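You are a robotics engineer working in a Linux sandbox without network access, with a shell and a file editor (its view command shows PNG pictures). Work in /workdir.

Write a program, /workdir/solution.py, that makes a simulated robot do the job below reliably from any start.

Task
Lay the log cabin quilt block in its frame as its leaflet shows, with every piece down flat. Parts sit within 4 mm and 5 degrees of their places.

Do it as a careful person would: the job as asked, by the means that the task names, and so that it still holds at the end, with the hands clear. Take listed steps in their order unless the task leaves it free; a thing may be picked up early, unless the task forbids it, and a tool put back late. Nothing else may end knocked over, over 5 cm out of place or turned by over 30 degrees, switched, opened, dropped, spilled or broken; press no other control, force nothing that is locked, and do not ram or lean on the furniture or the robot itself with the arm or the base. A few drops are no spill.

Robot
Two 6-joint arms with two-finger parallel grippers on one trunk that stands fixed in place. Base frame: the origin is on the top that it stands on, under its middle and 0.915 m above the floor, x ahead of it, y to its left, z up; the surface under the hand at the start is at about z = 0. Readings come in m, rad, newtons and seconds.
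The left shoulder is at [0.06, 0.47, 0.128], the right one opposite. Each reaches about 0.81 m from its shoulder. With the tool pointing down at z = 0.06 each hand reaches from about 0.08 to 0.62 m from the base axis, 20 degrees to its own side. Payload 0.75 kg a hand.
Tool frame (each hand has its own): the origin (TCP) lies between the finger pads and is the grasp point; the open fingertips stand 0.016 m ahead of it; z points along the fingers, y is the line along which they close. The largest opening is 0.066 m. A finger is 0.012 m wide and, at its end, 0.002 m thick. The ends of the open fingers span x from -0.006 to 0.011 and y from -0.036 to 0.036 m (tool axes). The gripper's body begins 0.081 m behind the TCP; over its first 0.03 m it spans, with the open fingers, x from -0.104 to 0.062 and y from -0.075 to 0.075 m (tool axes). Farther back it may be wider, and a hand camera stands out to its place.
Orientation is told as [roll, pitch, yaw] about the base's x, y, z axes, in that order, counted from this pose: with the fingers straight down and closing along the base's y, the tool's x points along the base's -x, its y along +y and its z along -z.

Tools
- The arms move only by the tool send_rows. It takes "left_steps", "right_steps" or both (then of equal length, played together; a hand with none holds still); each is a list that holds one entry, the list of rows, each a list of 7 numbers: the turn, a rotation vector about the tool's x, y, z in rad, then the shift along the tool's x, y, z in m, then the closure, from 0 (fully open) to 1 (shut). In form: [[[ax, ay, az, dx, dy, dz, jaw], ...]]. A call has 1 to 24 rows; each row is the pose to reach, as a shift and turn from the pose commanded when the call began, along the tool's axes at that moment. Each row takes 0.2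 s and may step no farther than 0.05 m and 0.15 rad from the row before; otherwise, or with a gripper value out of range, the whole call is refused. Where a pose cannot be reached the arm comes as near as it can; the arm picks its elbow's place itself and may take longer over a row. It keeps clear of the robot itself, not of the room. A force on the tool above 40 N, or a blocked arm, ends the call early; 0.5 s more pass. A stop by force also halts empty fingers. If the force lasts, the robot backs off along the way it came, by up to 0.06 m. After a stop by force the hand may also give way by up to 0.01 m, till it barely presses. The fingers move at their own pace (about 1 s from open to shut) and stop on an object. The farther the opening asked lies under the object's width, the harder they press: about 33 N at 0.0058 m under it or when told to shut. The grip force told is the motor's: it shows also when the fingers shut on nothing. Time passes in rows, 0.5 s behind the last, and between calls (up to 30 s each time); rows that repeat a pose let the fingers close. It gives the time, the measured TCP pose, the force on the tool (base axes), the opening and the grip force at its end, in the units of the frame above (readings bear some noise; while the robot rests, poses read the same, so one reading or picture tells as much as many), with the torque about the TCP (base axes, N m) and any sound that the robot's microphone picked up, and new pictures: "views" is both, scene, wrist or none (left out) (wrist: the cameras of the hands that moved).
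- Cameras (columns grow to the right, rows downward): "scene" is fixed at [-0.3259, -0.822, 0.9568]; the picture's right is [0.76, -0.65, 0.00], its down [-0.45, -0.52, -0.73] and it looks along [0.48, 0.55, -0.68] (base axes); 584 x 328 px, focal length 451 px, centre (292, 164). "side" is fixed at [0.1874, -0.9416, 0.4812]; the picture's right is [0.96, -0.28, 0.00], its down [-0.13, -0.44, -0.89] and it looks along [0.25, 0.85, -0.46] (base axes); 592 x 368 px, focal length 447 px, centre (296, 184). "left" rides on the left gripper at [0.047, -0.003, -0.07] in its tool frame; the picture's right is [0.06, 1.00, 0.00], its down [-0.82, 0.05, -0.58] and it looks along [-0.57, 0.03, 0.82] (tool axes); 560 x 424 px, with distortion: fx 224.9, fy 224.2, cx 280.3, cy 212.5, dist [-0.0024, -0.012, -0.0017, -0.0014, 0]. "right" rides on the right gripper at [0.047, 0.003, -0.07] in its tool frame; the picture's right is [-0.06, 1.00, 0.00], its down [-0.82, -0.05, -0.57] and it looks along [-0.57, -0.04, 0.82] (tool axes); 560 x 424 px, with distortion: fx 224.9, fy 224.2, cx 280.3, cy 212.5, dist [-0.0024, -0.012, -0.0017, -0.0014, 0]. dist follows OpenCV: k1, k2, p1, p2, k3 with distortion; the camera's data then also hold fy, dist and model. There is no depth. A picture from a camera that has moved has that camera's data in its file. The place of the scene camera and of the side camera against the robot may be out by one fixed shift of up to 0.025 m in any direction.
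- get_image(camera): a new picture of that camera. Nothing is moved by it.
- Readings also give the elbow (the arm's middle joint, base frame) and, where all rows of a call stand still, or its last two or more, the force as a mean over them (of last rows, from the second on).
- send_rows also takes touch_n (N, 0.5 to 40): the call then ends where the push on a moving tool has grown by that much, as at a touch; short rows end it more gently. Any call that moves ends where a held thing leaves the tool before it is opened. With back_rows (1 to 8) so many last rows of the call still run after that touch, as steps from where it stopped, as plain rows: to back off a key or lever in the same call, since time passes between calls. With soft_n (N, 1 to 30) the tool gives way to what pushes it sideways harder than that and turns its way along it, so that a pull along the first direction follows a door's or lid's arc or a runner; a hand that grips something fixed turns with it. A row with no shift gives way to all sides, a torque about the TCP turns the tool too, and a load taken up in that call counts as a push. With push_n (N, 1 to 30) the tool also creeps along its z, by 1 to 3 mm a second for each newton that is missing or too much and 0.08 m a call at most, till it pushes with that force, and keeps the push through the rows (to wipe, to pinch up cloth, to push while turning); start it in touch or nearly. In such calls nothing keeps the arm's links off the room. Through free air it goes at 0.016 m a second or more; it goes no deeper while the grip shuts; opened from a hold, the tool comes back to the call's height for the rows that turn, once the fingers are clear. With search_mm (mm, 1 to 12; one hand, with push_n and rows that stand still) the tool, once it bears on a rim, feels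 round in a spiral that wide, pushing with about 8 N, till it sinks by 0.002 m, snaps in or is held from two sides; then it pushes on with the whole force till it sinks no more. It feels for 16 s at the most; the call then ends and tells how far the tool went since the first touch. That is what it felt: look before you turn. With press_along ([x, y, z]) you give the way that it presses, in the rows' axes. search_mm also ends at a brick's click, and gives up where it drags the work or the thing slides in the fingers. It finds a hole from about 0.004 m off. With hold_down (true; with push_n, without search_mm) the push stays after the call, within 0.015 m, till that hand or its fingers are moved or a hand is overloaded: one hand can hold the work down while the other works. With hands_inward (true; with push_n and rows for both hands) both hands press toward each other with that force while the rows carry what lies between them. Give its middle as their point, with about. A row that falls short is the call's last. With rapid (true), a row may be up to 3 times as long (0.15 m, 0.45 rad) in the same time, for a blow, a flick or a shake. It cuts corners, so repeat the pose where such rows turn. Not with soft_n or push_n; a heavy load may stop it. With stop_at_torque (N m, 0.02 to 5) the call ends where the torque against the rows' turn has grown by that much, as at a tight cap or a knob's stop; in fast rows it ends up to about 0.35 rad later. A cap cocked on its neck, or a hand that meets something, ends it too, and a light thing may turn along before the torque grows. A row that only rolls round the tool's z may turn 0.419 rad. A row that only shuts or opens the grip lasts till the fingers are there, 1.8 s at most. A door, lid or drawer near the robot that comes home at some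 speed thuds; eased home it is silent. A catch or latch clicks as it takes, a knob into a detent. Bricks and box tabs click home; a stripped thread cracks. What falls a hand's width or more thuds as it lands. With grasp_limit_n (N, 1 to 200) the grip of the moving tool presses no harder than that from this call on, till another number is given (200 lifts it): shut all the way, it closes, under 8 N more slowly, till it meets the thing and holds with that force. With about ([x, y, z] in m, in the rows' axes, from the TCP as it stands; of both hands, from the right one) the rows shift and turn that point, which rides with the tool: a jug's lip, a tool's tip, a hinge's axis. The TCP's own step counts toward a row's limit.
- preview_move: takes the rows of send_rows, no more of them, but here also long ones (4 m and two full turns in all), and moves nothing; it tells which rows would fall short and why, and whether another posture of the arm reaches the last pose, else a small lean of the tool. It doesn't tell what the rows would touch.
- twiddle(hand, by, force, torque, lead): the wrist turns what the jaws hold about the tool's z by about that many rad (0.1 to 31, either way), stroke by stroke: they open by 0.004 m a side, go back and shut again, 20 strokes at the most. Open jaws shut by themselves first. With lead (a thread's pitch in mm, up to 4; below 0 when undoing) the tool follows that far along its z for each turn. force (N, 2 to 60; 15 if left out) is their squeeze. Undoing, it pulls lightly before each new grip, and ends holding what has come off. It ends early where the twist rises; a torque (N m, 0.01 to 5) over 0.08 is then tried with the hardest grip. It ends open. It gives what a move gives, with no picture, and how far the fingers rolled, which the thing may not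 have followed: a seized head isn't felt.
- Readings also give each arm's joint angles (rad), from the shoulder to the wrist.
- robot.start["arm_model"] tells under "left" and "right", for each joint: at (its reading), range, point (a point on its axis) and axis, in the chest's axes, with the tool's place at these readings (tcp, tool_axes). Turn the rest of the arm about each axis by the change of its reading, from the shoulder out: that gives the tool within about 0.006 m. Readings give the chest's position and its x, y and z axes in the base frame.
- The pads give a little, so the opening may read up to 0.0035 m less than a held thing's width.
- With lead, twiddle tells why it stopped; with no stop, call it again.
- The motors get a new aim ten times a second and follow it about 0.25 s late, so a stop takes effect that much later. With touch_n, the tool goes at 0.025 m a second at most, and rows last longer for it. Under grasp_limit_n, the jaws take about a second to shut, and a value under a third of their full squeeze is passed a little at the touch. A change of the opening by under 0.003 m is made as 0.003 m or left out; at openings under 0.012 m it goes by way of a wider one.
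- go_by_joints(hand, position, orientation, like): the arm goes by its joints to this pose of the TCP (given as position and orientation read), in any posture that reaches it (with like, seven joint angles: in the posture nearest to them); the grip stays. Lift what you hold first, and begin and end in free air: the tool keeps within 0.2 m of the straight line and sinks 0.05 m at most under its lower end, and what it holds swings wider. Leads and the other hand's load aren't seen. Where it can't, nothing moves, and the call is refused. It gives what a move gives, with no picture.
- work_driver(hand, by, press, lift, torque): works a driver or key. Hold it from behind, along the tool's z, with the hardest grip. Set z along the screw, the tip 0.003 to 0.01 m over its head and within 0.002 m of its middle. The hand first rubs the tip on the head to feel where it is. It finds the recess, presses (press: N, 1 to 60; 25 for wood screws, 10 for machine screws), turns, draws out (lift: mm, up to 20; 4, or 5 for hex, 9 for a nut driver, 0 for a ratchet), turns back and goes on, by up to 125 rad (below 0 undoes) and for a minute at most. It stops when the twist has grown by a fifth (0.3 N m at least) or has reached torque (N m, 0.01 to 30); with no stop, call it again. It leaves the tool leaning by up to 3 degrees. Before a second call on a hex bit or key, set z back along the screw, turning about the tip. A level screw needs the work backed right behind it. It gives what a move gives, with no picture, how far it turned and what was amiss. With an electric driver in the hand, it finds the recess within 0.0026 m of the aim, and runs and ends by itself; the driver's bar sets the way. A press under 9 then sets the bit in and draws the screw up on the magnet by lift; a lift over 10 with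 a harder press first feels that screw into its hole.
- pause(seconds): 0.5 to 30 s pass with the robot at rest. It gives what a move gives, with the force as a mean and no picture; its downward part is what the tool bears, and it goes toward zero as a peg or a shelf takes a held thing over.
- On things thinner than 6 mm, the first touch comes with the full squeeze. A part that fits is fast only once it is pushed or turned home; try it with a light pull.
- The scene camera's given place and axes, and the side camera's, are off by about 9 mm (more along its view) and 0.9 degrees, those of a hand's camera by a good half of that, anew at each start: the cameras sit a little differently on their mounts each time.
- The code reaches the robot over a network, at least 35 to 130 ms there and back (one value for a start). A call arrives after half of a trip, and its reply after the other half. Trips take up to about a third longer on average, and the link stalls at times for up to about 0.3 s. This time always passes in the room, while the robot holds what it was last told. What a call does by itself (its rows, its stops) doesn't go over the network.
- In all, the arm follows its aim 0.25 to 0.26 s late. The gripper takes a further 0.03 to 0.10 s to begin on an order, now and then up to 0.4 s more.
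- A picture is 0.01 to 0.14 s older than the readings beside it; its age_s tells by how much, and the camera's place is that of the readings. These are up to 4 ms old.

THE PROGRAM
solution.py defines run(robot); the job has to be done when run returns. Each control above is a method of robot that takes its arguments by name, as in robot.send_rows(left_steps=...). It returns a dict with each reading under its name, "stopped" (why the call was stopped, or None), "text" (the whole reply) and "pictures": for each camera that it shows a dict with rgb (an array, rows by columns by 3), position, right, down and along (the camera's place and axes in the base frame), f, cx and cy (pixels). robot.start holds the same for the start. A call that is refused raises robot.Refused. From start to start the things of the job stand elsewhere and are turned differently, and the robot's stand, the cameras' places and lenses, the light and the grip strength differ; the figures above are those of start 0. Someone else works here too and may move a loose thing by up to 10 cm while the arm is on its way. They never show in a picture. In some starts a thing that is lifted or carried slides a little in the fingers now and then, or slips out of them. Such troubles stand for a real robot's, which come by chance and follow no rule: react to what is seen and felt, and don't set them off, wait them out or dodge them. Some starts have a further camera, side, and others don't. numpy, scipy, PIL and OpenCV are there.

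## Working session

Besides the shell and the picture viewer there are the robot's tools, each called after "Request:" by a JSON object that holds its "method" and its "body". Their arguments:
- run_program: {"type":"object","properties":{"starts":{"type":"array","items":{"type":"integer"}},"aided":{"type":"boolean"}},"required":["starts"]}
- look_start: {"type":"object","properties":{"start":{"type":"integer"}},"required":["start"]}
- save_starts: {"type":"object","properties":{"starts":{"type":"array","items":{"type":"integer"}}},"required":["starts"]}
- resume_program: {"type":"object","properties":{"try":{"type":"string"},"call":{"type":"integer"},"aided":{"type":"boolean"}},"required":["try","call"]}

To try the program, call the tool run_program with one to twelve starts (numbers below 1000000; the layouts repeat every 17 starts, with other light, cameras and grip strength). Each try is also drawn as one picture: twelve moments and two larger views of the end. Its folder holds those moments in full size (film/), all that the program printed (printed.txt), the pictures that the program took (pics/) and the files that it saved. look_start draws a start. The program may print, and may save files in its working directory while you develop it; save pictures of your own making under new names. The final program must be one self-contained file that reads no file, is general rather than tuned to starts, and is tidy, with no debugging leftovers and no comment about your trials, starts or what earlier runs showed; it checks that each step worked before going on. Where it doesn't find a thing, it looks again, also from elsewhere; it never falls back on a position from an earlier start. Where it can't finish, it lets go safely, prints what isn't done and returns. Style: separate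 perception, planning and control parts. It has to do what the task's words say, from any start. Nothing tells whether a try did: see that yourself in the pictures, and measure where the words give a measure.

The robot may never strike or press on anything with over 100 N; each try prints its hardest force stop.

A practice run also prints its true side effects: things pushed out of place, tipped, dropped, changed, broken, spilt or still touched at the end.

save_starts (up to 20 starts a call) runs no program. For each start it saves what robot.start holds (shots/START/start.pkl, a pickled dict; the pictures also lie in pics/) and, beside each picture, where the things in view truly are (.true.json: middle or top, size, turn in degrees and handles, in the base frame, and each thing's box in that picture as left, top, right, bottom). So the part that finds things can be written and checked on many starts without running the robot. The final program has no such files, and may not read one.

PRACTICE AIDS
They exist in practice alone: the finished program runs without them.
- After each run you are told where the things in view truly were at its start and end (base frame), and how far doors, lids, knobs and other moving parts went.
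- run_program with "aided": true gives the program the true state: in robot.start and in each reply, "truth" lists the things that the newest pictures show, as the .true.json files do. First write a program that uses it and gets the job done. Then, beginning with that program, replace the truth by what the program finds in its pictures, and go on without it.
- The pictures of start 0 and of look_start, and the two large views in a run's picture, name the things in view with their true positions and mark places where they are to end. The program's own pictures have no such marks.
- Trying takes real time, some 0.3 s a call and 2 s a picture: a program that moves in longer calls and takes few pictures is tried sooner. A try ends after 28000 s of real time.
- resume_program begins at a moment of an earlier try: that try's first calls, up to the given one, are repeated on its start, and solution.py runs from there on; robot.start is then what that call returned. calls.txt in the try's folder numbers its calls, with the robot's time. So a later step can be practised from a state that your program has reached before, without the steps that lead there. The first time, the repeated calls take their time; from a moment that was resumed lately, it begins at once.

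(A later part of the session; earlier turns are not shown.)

```bash
cd /workdir && cat dev/snap.py dev/lib.py dev/k2.py dev/hooks.py dev/extra.py dev/build.sh; ls runs | tail -14; ls runs/028_start43 | head; ls snaps 2>/dev/null | tail
```

```text
# replays runs with their own solution.py and saves the state at each picture
exec(open('/workdir/dev/lib.py').read())
import tempfile,io,contextlib
for run in sys.argv[1:]:
    rb=Replay(run); os.chdir(tempfile.mkdtemp()); G={}
    exec(compile(open(f'/workdir/runs/{run}/solution.py').read(),'solution.py','exec'),G); G['_save']=lambda *a,**k:None
    out={}; S={}
    def state(job,hand):
        sc=job.scene; idx=lambda r:-1 if r is rb.start else next(i for i,(n,x) in enumerate(rb.replies) if x is r)
        return dict(hands=[(h.arm.calibration.estimate.copy(),h.camera.mount,h.camera.white,idx(h.arm.reply)) for h in job.hands],
            bodies=[(b.pose,b.on_frame,getattr(b,'laid',0)) for b in [sc.frame]+sc.pieces],cov=sc.belief.covariance.copy(),hand=job.hands.index(hand),
            held=sc.held and sc.pieces.index(sc.held),holder=job.holder and job.hands.index(job.holder),grip=job.grip)
    def wrap_(cls,name,f):
        old=getattr(cls,name); setattr(cls,name,lambda *a,**k:f(old,*a,**k))
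    def flush():
        if S.get('open'): out[S['open'],True]=state(S['job'],S['hand']); S['open']=None
    def picture(old,job,hand,*a,**k): flush(); S.update(job=job,hand=hand); return old(job,hand,*a,**k)
    def enter(old,sc,pic): old(sc,pic); out[rb.n,False]=state(S['job'],S['hand']); S['open']=rb.n
    def call(old,*a,**k): flush(); return old(*a,**k)
    wrap_(G['Job'],'picture',picture); wrap_(G['Scene'],'enter',enter); wrap_(G['Arm'],'_call',call)
    try:
        with contextlib.redirect_stdout(io.StringIO()): G['_run'](rb)
    except KeyboardInterrupt as e: print(e)
    print(run,rb.n,len(rb.replies),len(out)); pickle.dump(out,open(f'/workdir/runs/{run}/snaps.pkl','wb'))
import sys,pickle,glob,json,time
for _f in sorted(glob.glob('/workdir/src/[0-9]_*.py')): exec(compile(open(_f).read(),_f,'exec'))
np.set_printoptions(suppress=True,linewidth=200,precision=3)
def read_cam(p): return pose(p['position'],Rotation.from_matrix(np.c_[p['right'],p['down'],p['along']]).as_matrix())
def draw(pic,bodies,measured=None,z=2,text=''):
    im=np.clip(pic.rgb[...,::-1]*(.6+.4*pic.clear[...,None]),0,255).astype(np.uint8)
    im=cv2.resize(im,None,fx=z,fy=z,interpolation=cv2.INTER_CUBIC)
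    e=Edges(pic,bodies,measured or bodies)
    if len(e.point):
        o,s=e.offsets(2)
        for p,a,b,al in zip(e.pixel,o,s,e.alone):
            c=((0,255,0) if al else (255,255,0)) if abs(a)<(1 if al else 2) and b>9 else (0,0,255)
            cv2.circle(im,tuple(np.int32((p+.5)*z*16-8).tolist()),int(z*10),c,-1,cv2.LINE_AA,4)
    im=np.ascontiguousarray(im[::-1,::-1]);cv2.putText(im,text,(5,18),0,.5,(0,255,255),1,cv2.LINE_AA)
    return im
def sheet(ims,path,cols=3):
    ims=list(ims)
    while len(ims)%cols: ims.append(ims[0]*0)
    cv2.imwrite(path,np.vstack([np.hstack(ims[i:i+cols]) for i in range(0,len(ims),cols)]))
U=np.array([MM]*3+[DEG]*3)
import os
class Replay:
    class Refused(Exception): pass
    def __init__(s,run):
        d=f'/workdir/runs/{run}'; s.start,s.replies=pickle.load(open(d+'/replies.pkl','rb')); s.n=0
        pngs=[f for f in sorted(glob.glob(d+'/pics/*.png'),key=lambda f:int(os.path.basename(f).split('_')[0])) if not os.path.basename(f).startswith('000_')]
        s.png=dict(zip([i for i,(n,_) in enumerate(s.replies) if n=='get_image'],pngs))
    def reply(s,i):
        n,r=s.replies[i]
        if n=='get_image': r={**r,'pictures':{c:{**p,'rgb':cv2.imread(s.png[i])[...,::-1].copy()} for c,p in r['pictures'].items()}}
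        return r
    def __getattr__(s,name):
        def f(**k):
            if s.n>=len(s.replies) or s.replies[s.n][0]!=name: raise KeyboardInterrupt(f'diverged at {s.n}')
            s.n+=1; return s.reply(s.n-1)
        return f
_cache={}
def snaps(run):
    if run not in _cache: _cache[run]=Replay(run),pickle.load(open(f'/workdir/runs/{run}/snaps.pkl','rb'))
    return _cache[run]
def restore(run,call,after=False):
    """job, hand, picture as they were when the picture of this call came in (after: when the next move began)"""
    rb,ss=snaps(run); s=ss[call,after]; job=Job(rb); sc=job.scene
    for h,(est,mount,white,reply) in zip(job.hands,s['hands']):
        h.arm.calibration.estimate=est.copy(); h.camera.mount=mount; h.camera.white=white; h.arm.reply=rb.start if reply<0 else rb.replies[reply][1]
    for b,(p,on,laid) in zip([sc.frame]+sc.pieces,s['bodies']):
        b.pose=p
        if b is not sc.frame: b.on_frame,b.laid=on,laid
    sc.belief.covariance=s['cov'].copy(); hand=job.hands[s['hand']]
    if s['held'] is not None: sc.held=sc.pieces[s['held']]; job.holder=job.hands[s['holder']]; job.grip=s['grip']
    pic=hand.camera.picture({**hand.arm.reply,'pictures':rb.reply(call-1)['pictures']})
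    return job,hand,pic
exec(open('/workdir/dev/lib.py').read())
FITS=[]
_o=Fit.support
def sup(s,*b):
    r=_o(s,*b);FITS.append((r,b[0].pose));return r
Fit.support=sup
def rp(p):
    e=Rotation.from_matrix(p[:3,:3]).as_euler('xyz')/DEG;return np.r_[p[:3,3]/MM,e]
ims=[]
for a in sys.argv[1:]:
    run,c,name=a.split(':');run=run.replace('_','_start')
    job,h,pic=restore(run,int(c));p=job.scene.pieces[int(name)];FITS.clear();t=time.time();p.elusive=True;p.tumbles=1
    if job.scene.held is p: job.scene.held=None
    f=job.scene.find_anyhow(pic,p,0,.6);print(a,f,len(FITS),'%.1fs'%(time.time()-t),f and (rp(p.pose),p.on_side))
    for r,q in sorted(FITS,key=lambda x:-x[0].merit)[:5]: print('    %.2f e%.2f c%.2f L%.0f'%(r.merit,r.edges,r.colour,r.length),np.array(r.ends),rp(q))
    ims.append(draw(pic,job.scene.bodies(),[p] if f else None,z=1.1,text=a))
sheet(ims,'/workdir/v/o.jpg',3)


# ---------------- development hooks ----------------
import sys as _sys, pickle as _pickle, time as _time, os as _os, traceback as _tb
np.set_printoptions(suppress=True, linewidth=200, precision=1)
_LOG = open('log.txt', 'w'); _S = dict(n=0, call=0, t=0, job=None, replies=[]); _ims = []
def log(*a):
    print(f'[{_S["call"]:3d} {_S["t"]:5.0f}]', *a, file=_LOG); _LOG.flush()
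_print = print
def print(*a, **k):
    _print(*a, **k)
    if 'file' not in k: log('PRINT', *a)
_U = np.array([MM] * 3 + [DEG] * 3)
def _draw(pic, bodies, measured=None, z=1.5, text=''):
    im = np.clip(pic.rgb[..., ::-1] * (.7 + .3 * pic.clear[..., None]), 0, 255).astype(np.uint8)
    im = cv2.resize(im, None, fx=z, fy=z, interpolation=cv2.INTER_CUBIC)
    e = Edges(pic, bodies, measured or bodies)
    if len(e.point):
        o, s = e.offsets(2)
        for p, a, b, al in zip(e.pixel, o, s, e.alone):
            c = ((0, 255, 0) if al else (255, 255, 0)) if abs(a) < (1 if al else 2) and b > 9 else (0, 0, 255)
            cv2.circle(im, tuple(np.int32((p + .5) * z * 16 - 8).tolist()), int(z * 10), c, -1, cv2.LINE_AA, 4)
    im = np.ascontiguousarray(im[::-1, ::-1]); cv2.putText(im, text, (5, 18), 0, .55, (0, 255, 255), 1, cv2.LINE_AA)
    return im
def _save(pic, bodies, text, measured=None):
    _os.makedirs('ov', exist_ok=True); _S['n'] += 1
    cv2.imwrite(f'ov/{_S["call"]:03d}_{_S["n"]:03d}.jpg', _draw(pic, bodies, measured, text=f'{_S["call"]} {text}'), [1, 85])
def _wrap(cls, name):
    def deco(f):
        old = getattr(cls, name); setattr(cls, name, lambda *a, **k: f(old, *a, **k))
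    return deco
_sup = []
@_wrap(Fit, 'support')
def _(old, s, *b):
    r = old(s, *b); _sup[:] = [f'L{r.length:.0f} e{r.edges:.2f} c{r.colour:.2f} ends{[round(float(x),2) for x in r.ends]}', s]
    return r
@_wrap(Fit, 'conclude')
def _(old, s, ok):
    body = s.measured[0]; y = s.root @ s.moved
    a = inv(s.first[body]) @ s.picture.calibration._tool(s.picture.angles, s.first[s.picture.calibration]); b = inv(body.pose) @ s.picture.tool
    log('  follow', body.name, ok, _sup[0], 'rel', difference(b, a) / _U, 'chi %.1f' % norm(s.moved), 'at', body.pose[:3, 3] / MM, round(yaw_of(body.pose) / DEG, 1))
    _save(s.picture, s.bodies, f'{"" if ok else "FAILED "}follow {body.name} {_sup[0]}', s.measured)
    return old(s, ok)
_match = []
@_wrap(Print, '_settle')
def _(old, s, *a):
    r = old(s, *a); _match.append(round(float(r[0]), 2)); return r
@_wrap(Print, 'locate')
def _(old, s, pic, guess):
    _match.clear(); r = old(s, pic, guess); sc = _S['job'].scene
    if sc.held is None:
        piece = next(p for p in sc.pieces if s in (p.print, p.top))
        log('  print', piece.name, 'top' if s is piece.top else 'other', _match, None if r is None else difference(inv(guess) @ r, pose()) / _U)
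        if r is not None: keep, piece.pose = piece.pose, r; _save(pic, sc.bodies(), f'print {_match}', [piece]); piece.pose = keep
    return r
@_wrap(Job, '__init__')
def _(old, s, robot): old(s, robot); _S['job'] = s
@_wrap(Scene, 'follow_held')
def _(old, s, pic, grip):
    clear = pic.clear.copy(); _sup[:] = ['']; r = old(s, pic, grip)
    nominal = inv(shift(z=s.held.size[2] / 2 + FINGERTIP) @ FINGERS_DOWN)
    log('  held', _match, _sup[0], None if r is None else difference(inv(nominal) @ r, pose()) / _U, 'SLID %.1f' % ((r[2, 3] - grip[2, 3]) / MM) if r is not None and abs(r[2, 3] - grip[2, 3]) > 1e-3 else '')
    after, pic.clear = pic.clear, clear; _save(pic, s.bodies() + [s.held], f'held {r is not None} {_match} {_sup[0]}', [s.held]); pic.clear = after
    return r
@_wrap(Scene, 'shows')
def _(old, s, pic, piece):
    r = old(s, pic, piece); log('  shows', piece.name, r); return r
@_wrap(Scene, 'find_frame')
def _(old, s, pic):
    r = old(s, pic); log('  find_frame', r, _sup[:1], s.frame.pose is not None and (s.frame.pose[:2, 3] / MM, round(yaw_of(s.frame.pose) / DEG, 1)))
    r or _save(pic, s.bodies(), f'find_frame {r}'); return r
for _n in ('find_on_tray', 'find_anyhow'):
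    def _mk(n):
        @_wrap(Scene, n)
        def _(old, s, pic, piece, *a, **k):
            r = old(s, pic, piece, *a, **k)
            if r or k.get('ends') != 2:
                log('  find_piece', n, k, piece.name, r, r and (piece.pose[:3, 3] / MM, Rotation.from_matrix(piece.pose[:3, :3]).as_euler('xyz') / DEG, 'frame' * int(piece.on_frame), 'SIDE' * int(piece.on_side), piece.tumbles))
                _save(pic, s.bodies(), f'{n} {piece.name} {r}')
            return r
    _mk(_n)
@_wrap(Arm, 'move')
def _(old, s, *goals, **k):
    c = _S['call']
    old(s, *goals, **k)
    log('  move', s.side[0], goals[-1][:3, 3] / MM, round(yaw_of(goals[-1] @ FINGERS_DOWN) / DEG), 'miss', difference(s.tool, goals[-1]) / _U, 'calls', _S['call'] - c, 'op', round(s.opening / MM, 1))
@_wrap(Seat, 'misfit')
def _(old, s, placement):
    r = old(s, placement)
    if _sys._getframe(2).f_code.co_name == 'ease': return r
    q = inv(s.pose) @ placement; e = apply(q @ flip_toward(0, yaw_of(q), s.period), np.array([(1, 0, -1), (-1, 0, -1)]) * s.size / 2); e = e[np.argsort(-e[:, 0])]
    log('  MISFIT along %.1f' % (e[:, 0].mean() / MM), 'outward', e[:, 1] * (s.side or 1) / MM, 'up', (e[:, 2] - FLOOR) / MM); return r
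@_wrap(HandCamera, 'calibrate')
def _(old, s, replies):
    m = s.mount; r = old(s, replies); log('  mount', s.side, r, difference(s.mount, m) / _U); return r
for _n in [n for n in ('pick', 'insert', 'hand_on', 'check', 'search', 'let_go', 'inspect', 'nudge', 'push_out', 'survey', 'set_down', 'turn_over', 'give_up_hold', 'drag_free') if hasattr(Job, n)]:
    def _mk(n):
        @_wrap(Job, n)
        def _(old, s, *a, **k):
            log(n.upper(), *[x.name if hasattr(x, 'name') else x.arm.side for x in a if isinstance(x, (Piece, Hand))]); return old(s, *a, **k)
    _mk(_n)
class _Spy:
    def __init__(s, robot): s._r = robot; s.start = robot.start; s.Refused = robot.Refused
    def __getattr__(s, n):
        f = getattr(s._r, n)
        def g(**k):
            r = f(**k); _S['call'] += 1; _S['t'] = r.get('t', _S['t'])
            if r.get('stopped') or 'sound' in r['text'] or 'heard' in r['text']: log('REPLY', r['stopped'], [l for l in r['text'].split('\n') if not l.startswith(('left_', 'right_', 'chest'))])
            _S['replies'].append((n, {**r, 'pictures': {c: {a: b for a, b in p.items() if a != 'rgb'} for c, p in r['pictures'].items()}}))
            return r
        return g
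_run = run
def run(robot):
    t0 = _time.process_time()
    try: _run(_Spy(robot))
    except Exception: log(_tb.format_exc()); raise
    finally:
        _pickle.dump((robot.start, _S['replies']), open('replies.pkl', 'wb')); log('cpu', round(_time.process_time() - t0))
_D = {}
def _rng(job):
    if not _D: _D['rng'] = np.random.default_rng(int(abs(job.left.arm.robot.start['left_position'][0]) * 1e6) + 77)
    return _D['rng']
def _drop(job, hand, kind, tool=None):
    log('FORCED DROP', kind, job.scene.held.name)
    arm = hand.arm
    if tool is not None: arm.move(tool)
    closure = arm.closure
    arm.set_fingers(job.scene.held.size[1] + 8 * MM); arm.closure = closure; arm._rows([np.zeros(6)])
    arm.command = None
    raise Mishap('forced drop')
@_wrap(Job, 'line_up')
def _(old, s, hand, placement, within):
    piece = s.scene.held; rng = _rng(s); kind = None
    if piece not in _D and rng.random() < .33:
        kind = _D[piece] = rng.choice(['lift', 'mid', 'seat', 'roll'], p=[.1, .55, .2, .15])
    tool = hand.arm.tool
    if kind == 'lift': _drop(s, hand, kind)
    if kind in ('mid', 'roll'):
        s.flip = hand.easiest(piece, s.scene.frame.pose @ placement, s.grip)
        goal = displaced(tool, difference(s.aloft(hand, s.tool_for(placement) @ shift(x=.05)), tool) * rng.uniform(.1, 1))
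        goal = s.aloft(hand, goal @ spin(y=rng.normal(0, .12)))
        if kind == 'roll': goal = s.aloft(hand, goal @ spin(x=rng.choice([-1, 1]) * 30 * DEG))
        for other in s.hands:
            if other is not hand: s.park(other)
        _drop(s, hand, kind, goal)
    old(s, hand, placement, within)
    if kind == 'seat': _drop(s, hand, kind, s.aloft(hand, hand.arm.tool) @ shift(*rng.normal(0, .012, 2)) @ spin(z=rng.normal(0, .15)))
#!/bin/sh
cd /workdir && cat src/[0-9]_*.py > solution.py
[ "$1" = final ] || cat dev/hooks.py >> solution.py
[ -f dev/extra.py ] && [ "$1" != final ] && cat dev/extra.py >> solution.py
python3 -m py_compile solution.py && rm -rf __pycache__ && wc -l solution.py
027_start46
027_start50
028_start43
028_start44
028_start51
028_start52
028_start53
028_start54
028_start55
028_start56
028_start57
028_start58
028_start59
028_start60
calls.txt
film
film.png
log.txt
ov
pics
printed.txt
replies.pkl
solution.py
```

```bash
cd /workdir && export OMP_NUM_THREADS=1 && cp -r src dev/src_028 && (timeout 560 python3 dev/snap.py 028_start43 028_start56 & timeout 560 python3 dev/snap.py 028_start54 028_start59; wait)
```

```text
028_start43 640 640 400
028_start56 111 111 68
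028_start54 569 569 360
028_start59 585 585 344
```

```bash
cd /workdir && for s in 43 54 56; do echo == $s; grep -n "FORCED\|PRINT\|SEARCH" runs/028_start$s/log.txt | tail -14 | cut -c1-160; done; cat dev/lg.sh dev/ov.py
```

```text
== 43
572:[413   818] FORCED DROP roll short yellow log
574:[416   824] PRINT Mishap: forced drop.
576:[418   826] SEARCH short yellow log
604:[437   875] SEARCH short yellow log
632:[454   925] SEARCH short yellow log
653:[466   962] PRINT Mishap: the right arm stopped: stopped in row 7 (right hand): the held thing left the tool; the commanded pose is now the measured one.
655:[468   965] SEARCH short yellow log
684:[487  1017] SEARCH short yellow log
711:[504  1066] SEARCH short yellow log
786:[553  1152] SEARCH short green log
839:[591  1217] FORCED DROP seat long cream log
841:[594  1221] PRINT Mishap: forced drop.
843:[596  1223] SEARCH long cream log
899:[639  1398] PRINT Not done, as the long cream log is not to be found.  Not laid: long cream log, short cream log, red hearth square.
== 54
465:[329   635] FORCED DROP mid short yellow log
467:[332   642] PRINT Mishap: forced drop.
469:[334   645] SEARCH short yellow log
555:[394   761] FORCED DROP roll short green log
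557:[397   766] PRINT Mishap: forced drop.
559:[399   769] SEARCH short green log
586:[416   814] SEARCH short green log
614:[433   860] SEARCH short green log
640:[450   906] SEARCH short green log
715:[500   989] SEARCH short cream log
747:[524  1036] FORCED DROP mid short cream log
749:[527  1042] PRINT Mishap: forced drop.
751:[529  1044] SEARCH short cream log
798:[568  1187] PRINT Not done, as the short cream log is not to be found.  Not laid: short cream log, red hearth square.
== 56
57:[ 43    88] PRINT Mishap: forced drop.
59:[ 45    90] SEARCH long blue log
105:[ 75   145] SEARCH short blue log
119:[ 86   168] FORCED DROP mid short blue log
121:[ 89   172] PRINT Mishap: forced drop.
123:[ 91   174] SEARCH short blue log
137:[ 98   198] PRINT Mishap: a pose is out of reach.
143:[100   204] PRINT Mishap: a pose is out of reach.
149:[102   210] PRINT Mishap: a pose is out of reach.
155:[104   215] PRINT Mishap: a pose is out of reach.
161:[106   220] PRINT Mishap: a pose is out of reach.
167:[108   225] PRINT Mishap: a pose is out of reach.
173:[110   230] PRINT Mishap: a pose is out of reach.
174:[110   230] PRINT Not done, as a pose is out of reach.  Not laid: short blue log, long pink log, short pink log, long purple log, short purple log, long yel
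#!/bin/sh
# lg.sh RUN_start from to [pattern]
awk -v a=$2 -v b=$3 '{n=substr($0,2,3)+0; if(n>=a&&n<=b) print}' /workdir/runs/$(echo $1 | sed 's/_/_start/')/log.txt | grep -E "${4:-.}" | sed 's/array//g; s/  */ /g; s/find_piece //; s/ log//; s/\[ /[/g; s/ \]/]/g; s/ ,/,/g' | sed "s/{'ends': \([0-9]\)[^}]*}/e\1/; s/, '', ''//" | cut -c1-${W:-150}
import sys,glob,cv2,numpy as np
# usage: ov.py RUN:call[:k] ...   (k = which overlay of that call, default first)
fs=[]
for a in sys.argv[1:]:
    r,c,*k=a.split(':'); r=r if '_' in r else None
    d=r or d
    fs.append(sorted(glob.glob(f'/workdir/runs/{d.replace("_","_start")}/ov/{int(c):03d}_*.jpg'))[int(k[0]) if k else 0])
ims=[cv2.imread(f) for f in fs][:6];cols=2 if len(ims)<=4 else 3
if cols==3: ims=[cv2.resize(i,None,fx=.75,fy=.75,interpolation=cv2.INTER_AREA) for i in ims]
if len(ims)==1: cols=1
while len(ims)%cols: ims.append(ims[0]*0)
cv2.imwrite('/workdir/v/o.jpg',np.vstack([np.hstack(ims[i:i+cols]) for i in range(0,len(ims),cols)]),[1,92])
```

```bash
cd /workdir && W=170 dev/lg.sh 028_43 591 640 | head -70; echo; W=170 dev/lg.sh 028_56 86 102; python3 dev/ov.py 028_43:596 :598 :600 :602
```

```text
[591 1217] held [0.94] [-0. 0. 11. 0.4 0.3 0.1] 
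[591 1217] follow frame True L2097 e0.87 c0.91 ends[1.0, 0.87] rel [0.1 -0.1 -0.2 0. 0. -0.] chi 0.9 at [234.9 -129.3 0.] 7.4
[591 1217] FORCED DROP seat long cream
[592 1219] move r [246.1 -165.8 98.] 13 miss [-1. -0.9 -2.6 -0.5 0.2 -0.] calls 1 op 23.4
[594 1221] PRINT Mishap: forced drop.
[595 1222] GIVE_UP_HOLD
[596 1223] SEARCH long cream
[597 1225] move r [215.6 -170.9 180.] 0 miss [0.3 2.2 0.2 0.1 -0.1 -0.1] calls 1 op 65.4
[598 1225] find_anyhow e0 long cream True (([225.3, -154.6, 55.]), ([3.7, 17.2, 12.2]), 'frame', '', 1)
[599 1233] move r [213.3 -157.2 136.5] 12 miss [0.3 0.5 -0.1 -0. -0.2 -0.1] calls 1 op 65.4
[600 1233] follow frame True L3496 e0.92 c0.95 ends[1.0, 1.0] rel [-0. 0.3 0.2 -0. -0.1 0.1] chi 1.4 at [234.9 -129.4 0.] 7.3
[600 1233] find_on_tray e1 long cream False False
[600 1233] find_anyhow e1 long cream False False
[601 1241] move r [240. -370. 300.] 0 miss [-0.4 1.2 -1. 0.2 -0.2 0.2] calls 1 op 65.4
[602 1241] find_anyhow e0 long cream True (([273.7, -276.1, 47.3]), ([17.5, -4.3, 7.]), 1)
[603 1251] move r [261.5 -277.6 128.8] 7 miss [0.1 -0.7 0.1 -0.1 -0.1 -0.1] calls 1 op 65.4
[604 1251] find_on_tray e1 long cream False False
[604 1251] find_anyhow e1 long cream False False
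[605 1260] move r [170. -50. 220.] 0 miss [-0. -0.7 0.1 0.1 -0.1 0.2] calls 1 op 65.4
[606 1260] find_anyhow e0 long cream True (([385.7, -13.3, 23.7]), ([4.8, -4.4, 9.]), '', 'SIDE', 1)
[607 1269] move r [373.6 -15.2 101.9] 9 miss [0.5 0.5 -0.2 -0.2 -0. -0.1] calls 1 op 65.4
[608 1269] find_on_tray e1 long cream False False
[608 1269] find_anyhow e1 long cream False False
[609 1277] move r [280. -60. 220.] 0 miss [-0.2 -0.8 2. 0. -0.1 -0.1] calls 1 op 65.4
[610 1277] find_anyhow e0 long cream False False
[611 1285] move r [160. -220. 220.] 0 miss [-0.1 -0.1 -0.3 0.1 -0.1 -0.1] calls 1 op 65.4
[612 1285] find_anyhow e0 long cream True (([380.2, -150.6, 50.6]), ([0.9, -7.8, 8.3]), '', 'SIDE', 1)
[613 1294] move r [368.1 -152.4 128.9] 8 miss [-0.7 1. 1.8 -0.1 -0. 0.] calls 1 op 65.4
[614 1294] find_on_tray e1 long cream False False
[614 1294] find_anyhow e1 long cream False False
[615 1302] move r [290. -220. 220.] 0 miss [-1.5 0.4 -1.5 0.1 0.1 -0.1] calls 1 op 65.4
[616 1302] find_anyhow e0 long cream True (([232.6, -153.4, 48.8]), ([-0.7, 24.6, 9.7]), 'frame', '', 1)
[617 1310] move r [220.5 -155.5 130.3] 10 miss [0.3 -1.7 1.1 -0.1 0. 0.] calls 1 op 65.4
[618 1310] follow frame True L3377 e0.91 c0.94 ends[1.0, 1.0] rel [0.1 0.3 -0.2 -0.1 -0.1 -0.1] chi 1.5 at [234.9 -129.5 0.] 7.4
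[618 1310] find_on_tray e1 long cream False False
[618 1310] find_anyhow e1 long cream False False
[619 1322] move r [320. -400. 220.] 0 miss [0.4 -1. 0.4 -0.1 0.2 0.2] calls 1 op 65.4
[620 1322] find_anyhow e0 long cream False False
[621 1331] move r [190. -420. 220.] 0 miss [-0.3 0.3 0.3 0. -0.1 -0.1] calls 1 op 65.4
[622 1331] find_anyhow e0 long cream False False
[623 1338] move r [240. -370. 300.] 0 miss [-0.2 -0.9 -0.4 -0. -0.1 -0.1] calls 1 op 65.4
[624 1340] move l [200. 220. 300.] 0 miss [0.1 1.4 1.7 -0.1 -0.3 0.] calls 1 op 66.0
[625 1340] find_on_tray e2 short cream True (([148.8, 227.1, 22.1]), ([0., 0., 0.8]), 0)
[625 1340] find_anyhow e0 long cream False False
[626 1350] move l [170. 50. 220.] 0 miss [0.4 1.9 -1.3 0.3 0.2 0.1] calls 1 op 66.0
[627 1350] find_on_tray e2 short cream True (([147.6, 227.1, 19.1]), ([0., 0., 0.7]), 0)
[627 1350] find_anyhow e0 long cream True (([232.9, -137.8, 64.5]), ([18.6, 2.5, 42.1]), 'frame', 'SIDE', 1)
[628 1359] move l [280. 60. 220.] 0 miss [0. 2.2 -0.5 0.4 0.1 0.3] calls 1 op 66.0
[629 1359] find_anyhow e0 long cream False False
[630 1367] move l [160. 220. 220.] 0 miss [0.2 0.5 -0.9 0.3 0.1 0.3] calls 1 op 66.0
[631 1367] find_on_tray e2 short cream True (([148.2, 227.2, 21.9]), ([0., 0., 1.]), 0)
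[631 1367] find_anyhow e0 long cream False False
[632 1375] move l [290. 220. 220.] 0 miss [-0.2 3.8 -0.6 0.4 0.2 0.2] calls 1 op 66.0
[633 1375] find_anyhow e0 long cream False False
[634 1382] move l [320. 400. 220.] 0 miss [-1.7 1.5 1.1 0.2 0.2 -0.1] calls 1 op 66.0
[635 1382] find_anyhow e0 long cream False False
[636 1390] move l [190. 420. 220.] 0 miss [-2.5 0.4 0.7 0.4 0.2 0.3] calls 1 op 66.0
[637 1390] find_on_tray e2 short cream True (([150.3, 227.6, 18.6]), ([0., 0., 0.8]), 0)
[637 1390] find_anyhow e0 long cream True (([202.3, 568.9, 21.5]), ([20.4, 0.1, 0.]), '', 'SIDE', 1)
[638 1398] move l [190. 568.9 99.7] 0 miss [-1.7 0.7 1.6 0.3 0. 0.3] calls 1 op 66.0
[639 1398] find_on_tray e1 long cream False False
[639 1398] find_anyhow e1 long cream False False
[639 1398] PRINT Not done, as the long cream is not to be found. Not laid: long cream log, short cream log, red hearth square.
[640 1409] move l [200. 220. 300.] 0 miss [-1.1 1.6 -1.1 0.5 0.4 0.1] calls 1 op 66.0
[640 1409] cpu 458

[86 168] move l [227.9 110.6 84.8] 3 miss [-0.3 0.7 -2. 0.3 0.1 -0.] calls 1 op 23.3
[86 168] HAND_ON left short blue
[86 168] FORCED DROP mid short blue
[87 170] move l [219.8 32.6 92.9] 2 miss [-0.7 0.5 1.4 0. -0. -0.2] calls 1 op 23.3
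[89 172] PRINT Mishap: forced drop.
[90 173] GIVE_UP_HOLD
[91 174] SEARCH short blue
[92 176] move l [189.2 35.7 180.] 0 miss [0.1 0. -2. 0.4 0.1 0.] calls 1 op 65.3
[93 176] find_anyhow e0 short blue True (([213.5, 77.7, 17.6]), ([-11.5, -5.2, -12.7]), 1)
[94 183] move l [152.8 91.4 91.1] -13 miss [-0.3 -1.5 -0.7 -0.2 0. 0.1] calls 1 op 65.3
[95 183] find_on_tray e1 short blue False False
[95 183] find_anyhow e1 short blue True (([213.6, 76.7, 19.]), ([-12.4, -4.1, -12.5]), 1)
[95 183] print short blue top [0.03, 0.21] None
[95 183] print short blue top [0.02, 0.2] None
[95 183] PICK right short blue
[96 193] move l [200. 220. 300.] 0 miss [1.1 0.5 -1.7 0.1 -0. -0.1] calls 1 op 65.3
[97 198] move r [152.8 90.2 92.5] -13 miss [1.2 0.5 2.7 0.5 -0.1 -0.] calls 1 op 40.3
[98 198] print short blue other [0.98] [-0.2 0.7 -0.3 0.2 0.2 0.2]
[98 198] print short blue top [0.01, 0.22] None
[98 198] print short blue top [0.03, 0.21] None
[98 198] PRINT Mishap: a pose is out of reach.
[98 198] PICK right short blue
[99 204] move r [152.9 90.7 92.] -12 miss [-0.6 -0.3 1.8 -0.1 0. 0.3] calls 1 op 40.3
[100 204] print short blue other [0.99] [-0.1 -0.1 0. -0.1 -0.1 -0.]
[100 204] print short blue top [0.02, 0.2] None
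[100 204] print short blue top [0.02, 0.21] None
[100 204] PRINT Mishap: a pose is out of reach.
[100 204] PICK right short blue
[101 210] move r [153. 90.4 92.] -12 miss [-0.1 0.8 -0.4 0.2 -0.1 0.] calls 1 op 40.3
[102 210] print short blue other [0.98] [-0.6 0.2 -0.2 0. -0.1 0.]
[102 210] print short blue top [0.02, 0.21] None
[102 210] print short blue top [0.02, 0.21] None
[102 210] PRINT Mishap: a pose is out of reach.
[102 210] PICK right short blueTraceback (most recent call last):
  File "/workdir/dev/ov.py", line 7, in <module>
    fs.append(sorted(glob.glob(f'/workdir/runs/{d.replace("_","_start")}/ov/{int(c):03d}_*.jpg'))[int(k[0]) if k else 0])
              ~~~~~~~~~~~~~~~~~~~~~~~~~~~~~~~~~~~~~~~~~~~~~~~~~~~~~~~~~~~~~~~~~~~~~~~~~~~~~~~~~~~^^^^^^^^^^^^^^^^^^^^^^^
IndexError: list index out of range
```

View /workdir/v/o.jpg

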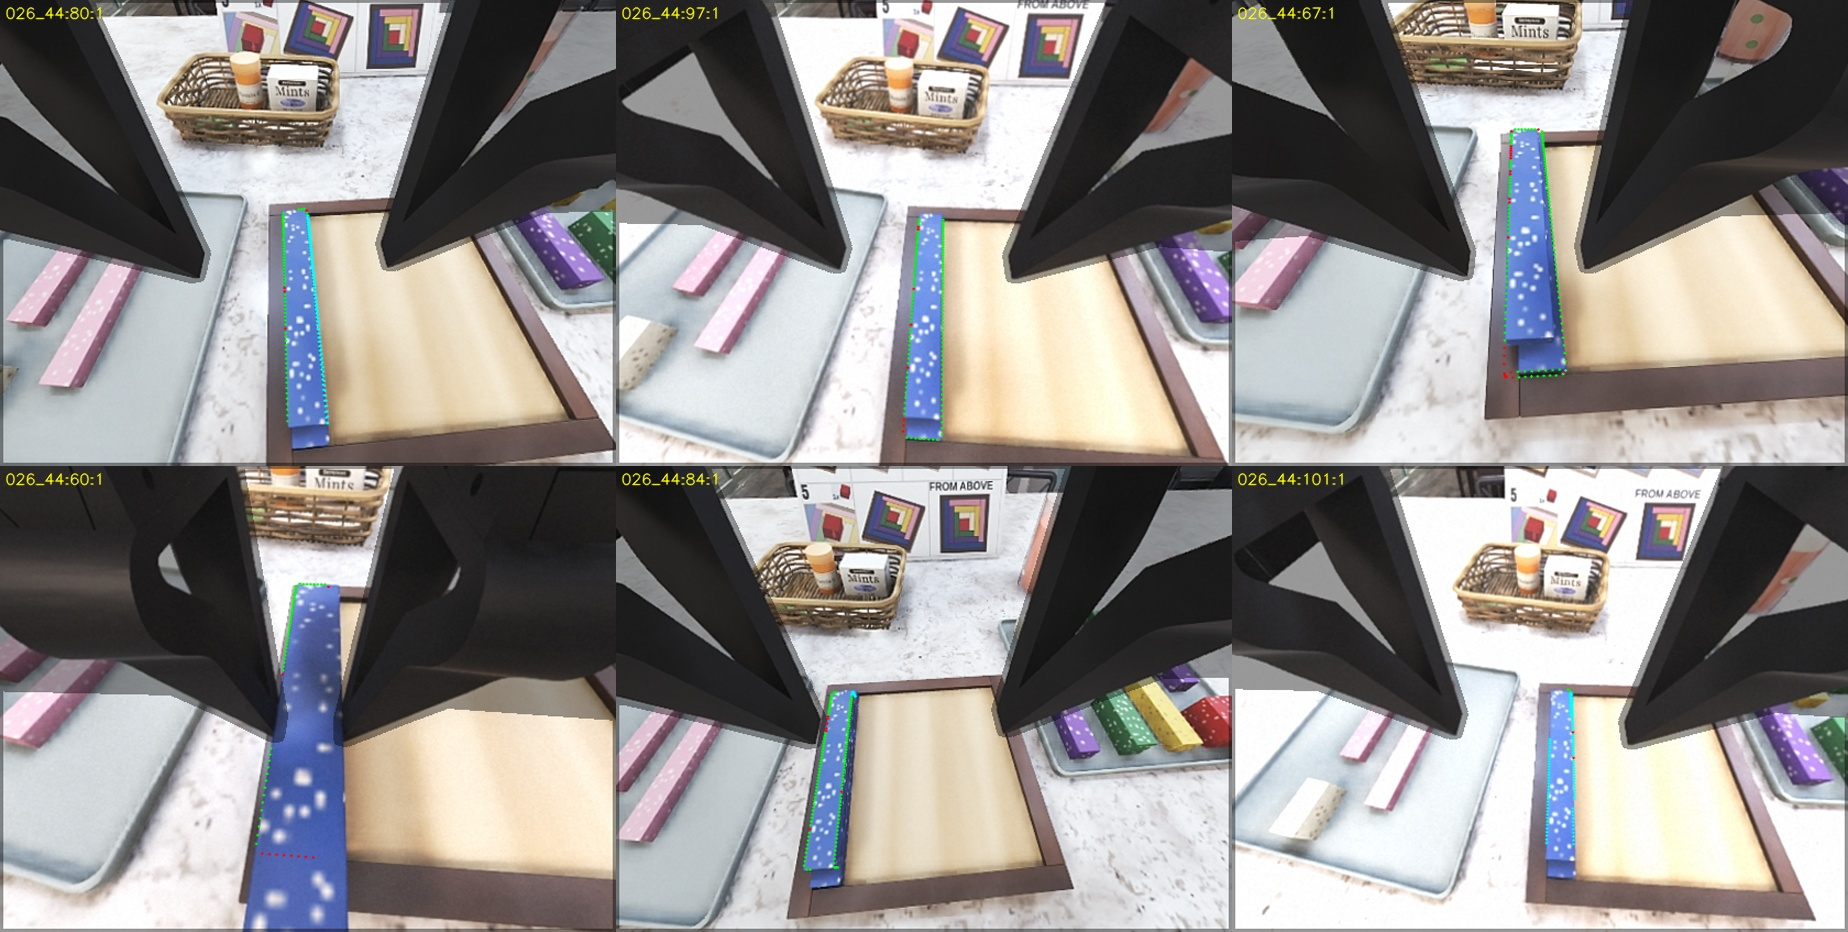

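```bash
cd /workdir && W=170 dev/lg.sh 028_54 524 545 | head -40; python3 dev/ov.py 028_43:598 :600:-1 :616 :618:-1  028_54:531:-1 :533:-1
```

```text
[524 1036] move r [291.7 -26.9 97.9] 1 miss [0.6 1.7 -2. 0.2 0. -0.1] calls 1 op 23.2
[524 1036] INSERT right short cream
[524 1036] FORCED DROP mid short cream
[525 1040] move r [320.6 -129.5 99.8] 68 miss [0.2 -0.3 -1.4 0. 0.2 0.2] calls 1 op 23.2
[527 1042] PRINT Mishap: forced drop.
[528 1043] GIVE_UP_HOLD
[529 1044] SEARCH short cream
[530 1048] move r [290. -130.6 180.] 0 miss [0.3 0.4 0.5 0.1 0. 0.2] calls 1 op 65.2
[531 1048] find_anyhow e0 short cream False False
[532 1054] move r [240. -370. 300.] 0 miss [0. 1.3 -0.7 -0. -0.1 -0.] calls 1 op 65.2
[533 1054] find_anyhow e0 short cream True (([326.6, -119.1, 47.2]), ([5.1, 3.2, 82.4]), 'frame', '', 1)
[534 1065] move r [326.6 -119.1 128.7] 82 miss [-0.2 0.9 0.6 0.2 -0.1 -0.] calls 1 op 65.2
[535 1065] follow frame True L3103 e0.83 c0.93 ends[1.0, 1.0] rel [-0.4 -0.3 -0.1 0.1 -0.1 -0.] chi 1.4 at [294.5 -120.4 0.] 1.1
[535 1065] find_on_tray e1 short cream False False
[535 1065] find_anyhow e1 short cream False False
[536 1077] move r [170. -50. 220.] 0 miss [-1.3 0.6 -1.7 -0.1 0.1 0.1] calls 1 op 65.2
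[537 1077] find_anyhow e0 short cream False False
[538 1084] move r [280. -60. 220.] 0 miss [-0. -1. 0.3 0.1 -0.1 0.2] calls 1 op 65.2
[539 1084] find_anyhow e0 short cream False False
[540 1090] move r [160. -220. 220.] 0 miss [0. 0.8 -1.5 -0. 0.1 0.1] calls 1 op 65.2
[541 1090] find_anyhow e0 short cream True (([405.3, -145.7, 60.3]), ([20.3, 0.8, -7.7]), 'frame', 'SIDE', 1)
[542 1098] move r [400. -145.7 138.5] -8 miss [-1.8 1.4 -0.6 0.1 -0. 0.3] calls 1 op 65.2
[543 1098] follow frame True L2223 e0.87 c0.96 ends[1.0, 0.99] rel [0.2 0.1 0.3 -0. -0. -0.2] chi 1.5 at [294.4 -120.4 0.] 1.1
[543 1098] find_on_tray e1 short cream False False
[543 1098] find_anyhow e1 short cream False False
[544 1105] move r [290. -220. 220.] 0 miss [-0.9 -0. -0.7 0. 0.1 0.1] calls 1 op 65.2
[545 1105] find_anyhow e0 short cream True (([330.9, -100.8, 33.5]), ([9.8, 9.7, 86.9]), 'frame', '', 1)
```

View /workdir/v/o.jpg

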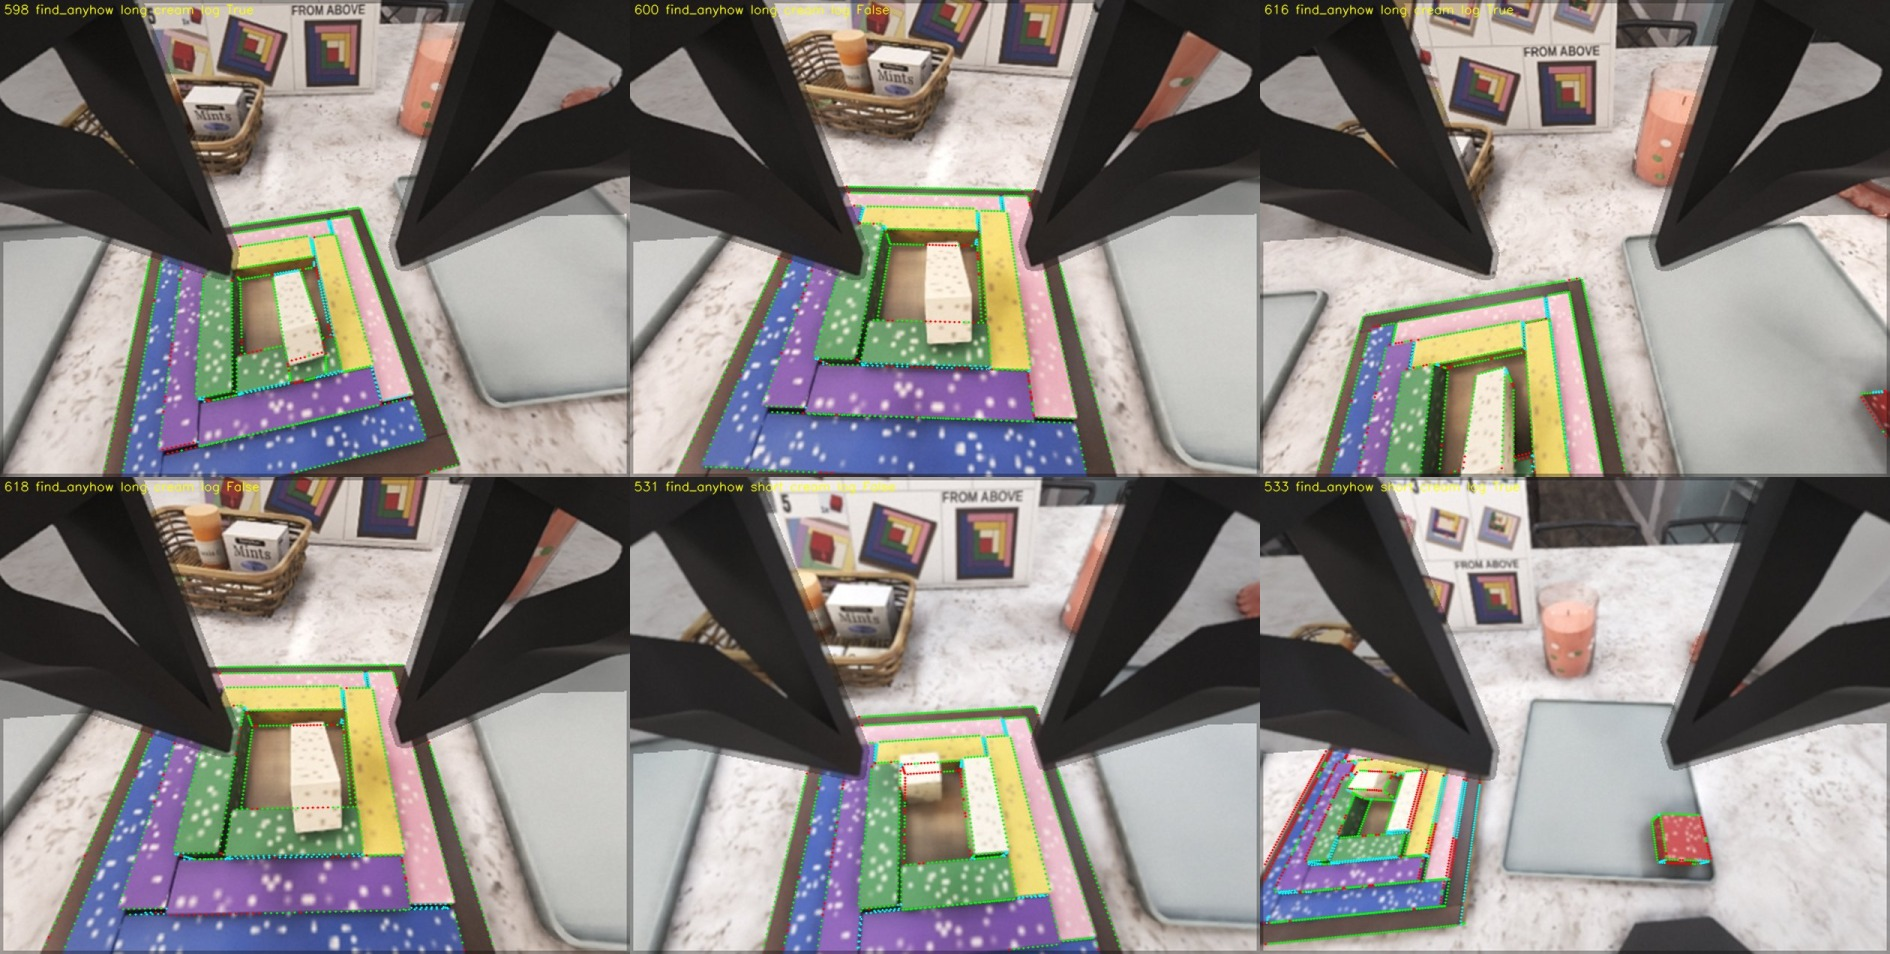

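```bash
cd /workdir && for s in 59 55; do grep -n "PRINT" runs/028_start$s/log.txt | cut -c1-130; done; python3 dev/k2.py 028_43:600:10 028_43:618:10 028_54:535:11
```

```text
39:[ 29    60] PRINT Mishap: forced drop.
106:[ 82   156] PRINT Mishap: forced drop.
194:[141   290] PRINT Mishap: forced drop.
310:[225   438] PRINT Mishap: forced drop.
597:[423   790] PRINT Mishap: the short cream log is not where it was.
665:[472   881] PRINT Mishap: forced drop.
698:[493   939] PRINT Mishap: the right arm stopped: out of reach.
730:[514  1002] PRINT Mishap: the right arm stopped: out of reach.
762:[536  1066] PRINT Mishap: the right arm stopped: out of reach.
794:[556  1116] PRINT Mishap: the right arm stopped: out of reach.
871:[584  1182] PRINT The quilt block is laid.
91:[ 68   131] PRINT Mishap: forced drop.
284:[207   426] PRINT Mishap: forced drop.
376:[271   546] PRINT Mishap: forced drop.
430:[315   632] PRINT Mishap: forced drop.
490:[358   717] PRINT Mishap: the right arm stopped: stopped in row 12 (right hand): the held thing left the tool; the commanded p
513:[374   765] PRINT Mishap: the short yellow log is not in the fingers.
515:[375   767] PRINT Mishap: the right arm stopped: out of reach.
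624:[460   959] PRINT Mishap: the right arm stopped: stopped in row 7 (right hand): the held thing left the tool; the commanded po
642:[477   989] PRINT Mishap: forced drop.
848:[623  1278] PRINT Mishap: forced drop.
968:[695  1405] PRINT The quilt block is laid.
028_43:600:10 True 88 4.8s (array([ 236.112, -156.912,   59.83 ,    1.036,   -0.699,   11.271]), True)
    1.28 e0.80 c0.95 L306 [0.875 0.983] [ 231.053 -155.906   38.701  170.537    7.155   10.372]
    1.20 e0.85 c0.95 L224 [0.609] [ 236.214 -153.072   31.038   94.101    0.97    17.065]
    1.20 e0.87 c0.88 L229 [0.641] [ 236.303 -156.346   31.233   80.894   -1.764    8.939]
    1.16 e0.79 c0.96 L228 [0.797] [ 243.126 -152.644   20.889   96.293    0.687   17.935]
    1.15 e0.72 c0.74 L313 [1. 1.] [ 224.735 -155.168   50.369    0.814   13.92    11.222]
028_43:618:10 False 96 4.9s False
    1.18 e0.73 c0.87 L370 [0.875 1.   ] [ 227.855 -153.663   44.902    5.306   10.875   11.915]
    1.11 e0.68 c0.79 L314 [1. 1.] [ 225.943 -155.205   49.322   -0.323   13.775   11.395]
    1.11 e0.84 c0.88 L236 [] [ 234.829 -156.822   34.057   81.607   -2.244    9.37 ]
    1.10 e0.79 c0.94 L244 [0.24] [ 242.749 -154.526   21.735   81.641   -1.217    9.517]
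    1.09 e0.69 c1.00 L185 [1.] [ 240.178 -153.348   21.7    167.743   -2.993    9.383]
028_54:535:11 False 80 4.5s False
    1.40 e1.00 c1.00 L74 [1.] [332.441 -94.466  22.369  88.757   1.758  91.576]
    1.19 e0.88 c0.71 L330 [1. 0.] [ 329.312 -102.796   47.752   -0.556   -5.44   -87.84 ]
    1.18 e0.87 c0.71 L327 [0. 1.] [ 329.34  -102.667   47.308    1.082    5.361   91.957]
    1.18 e0.87 c0.72 L332 [1. 0.] [ 329.191 -102.766   47.65   178.508   -5.486  -87.409]
    1.17 e0.79 c0.98 L87 [0.833] [334.958 -99.351  21.493  75.942   3.277  91.043]
```

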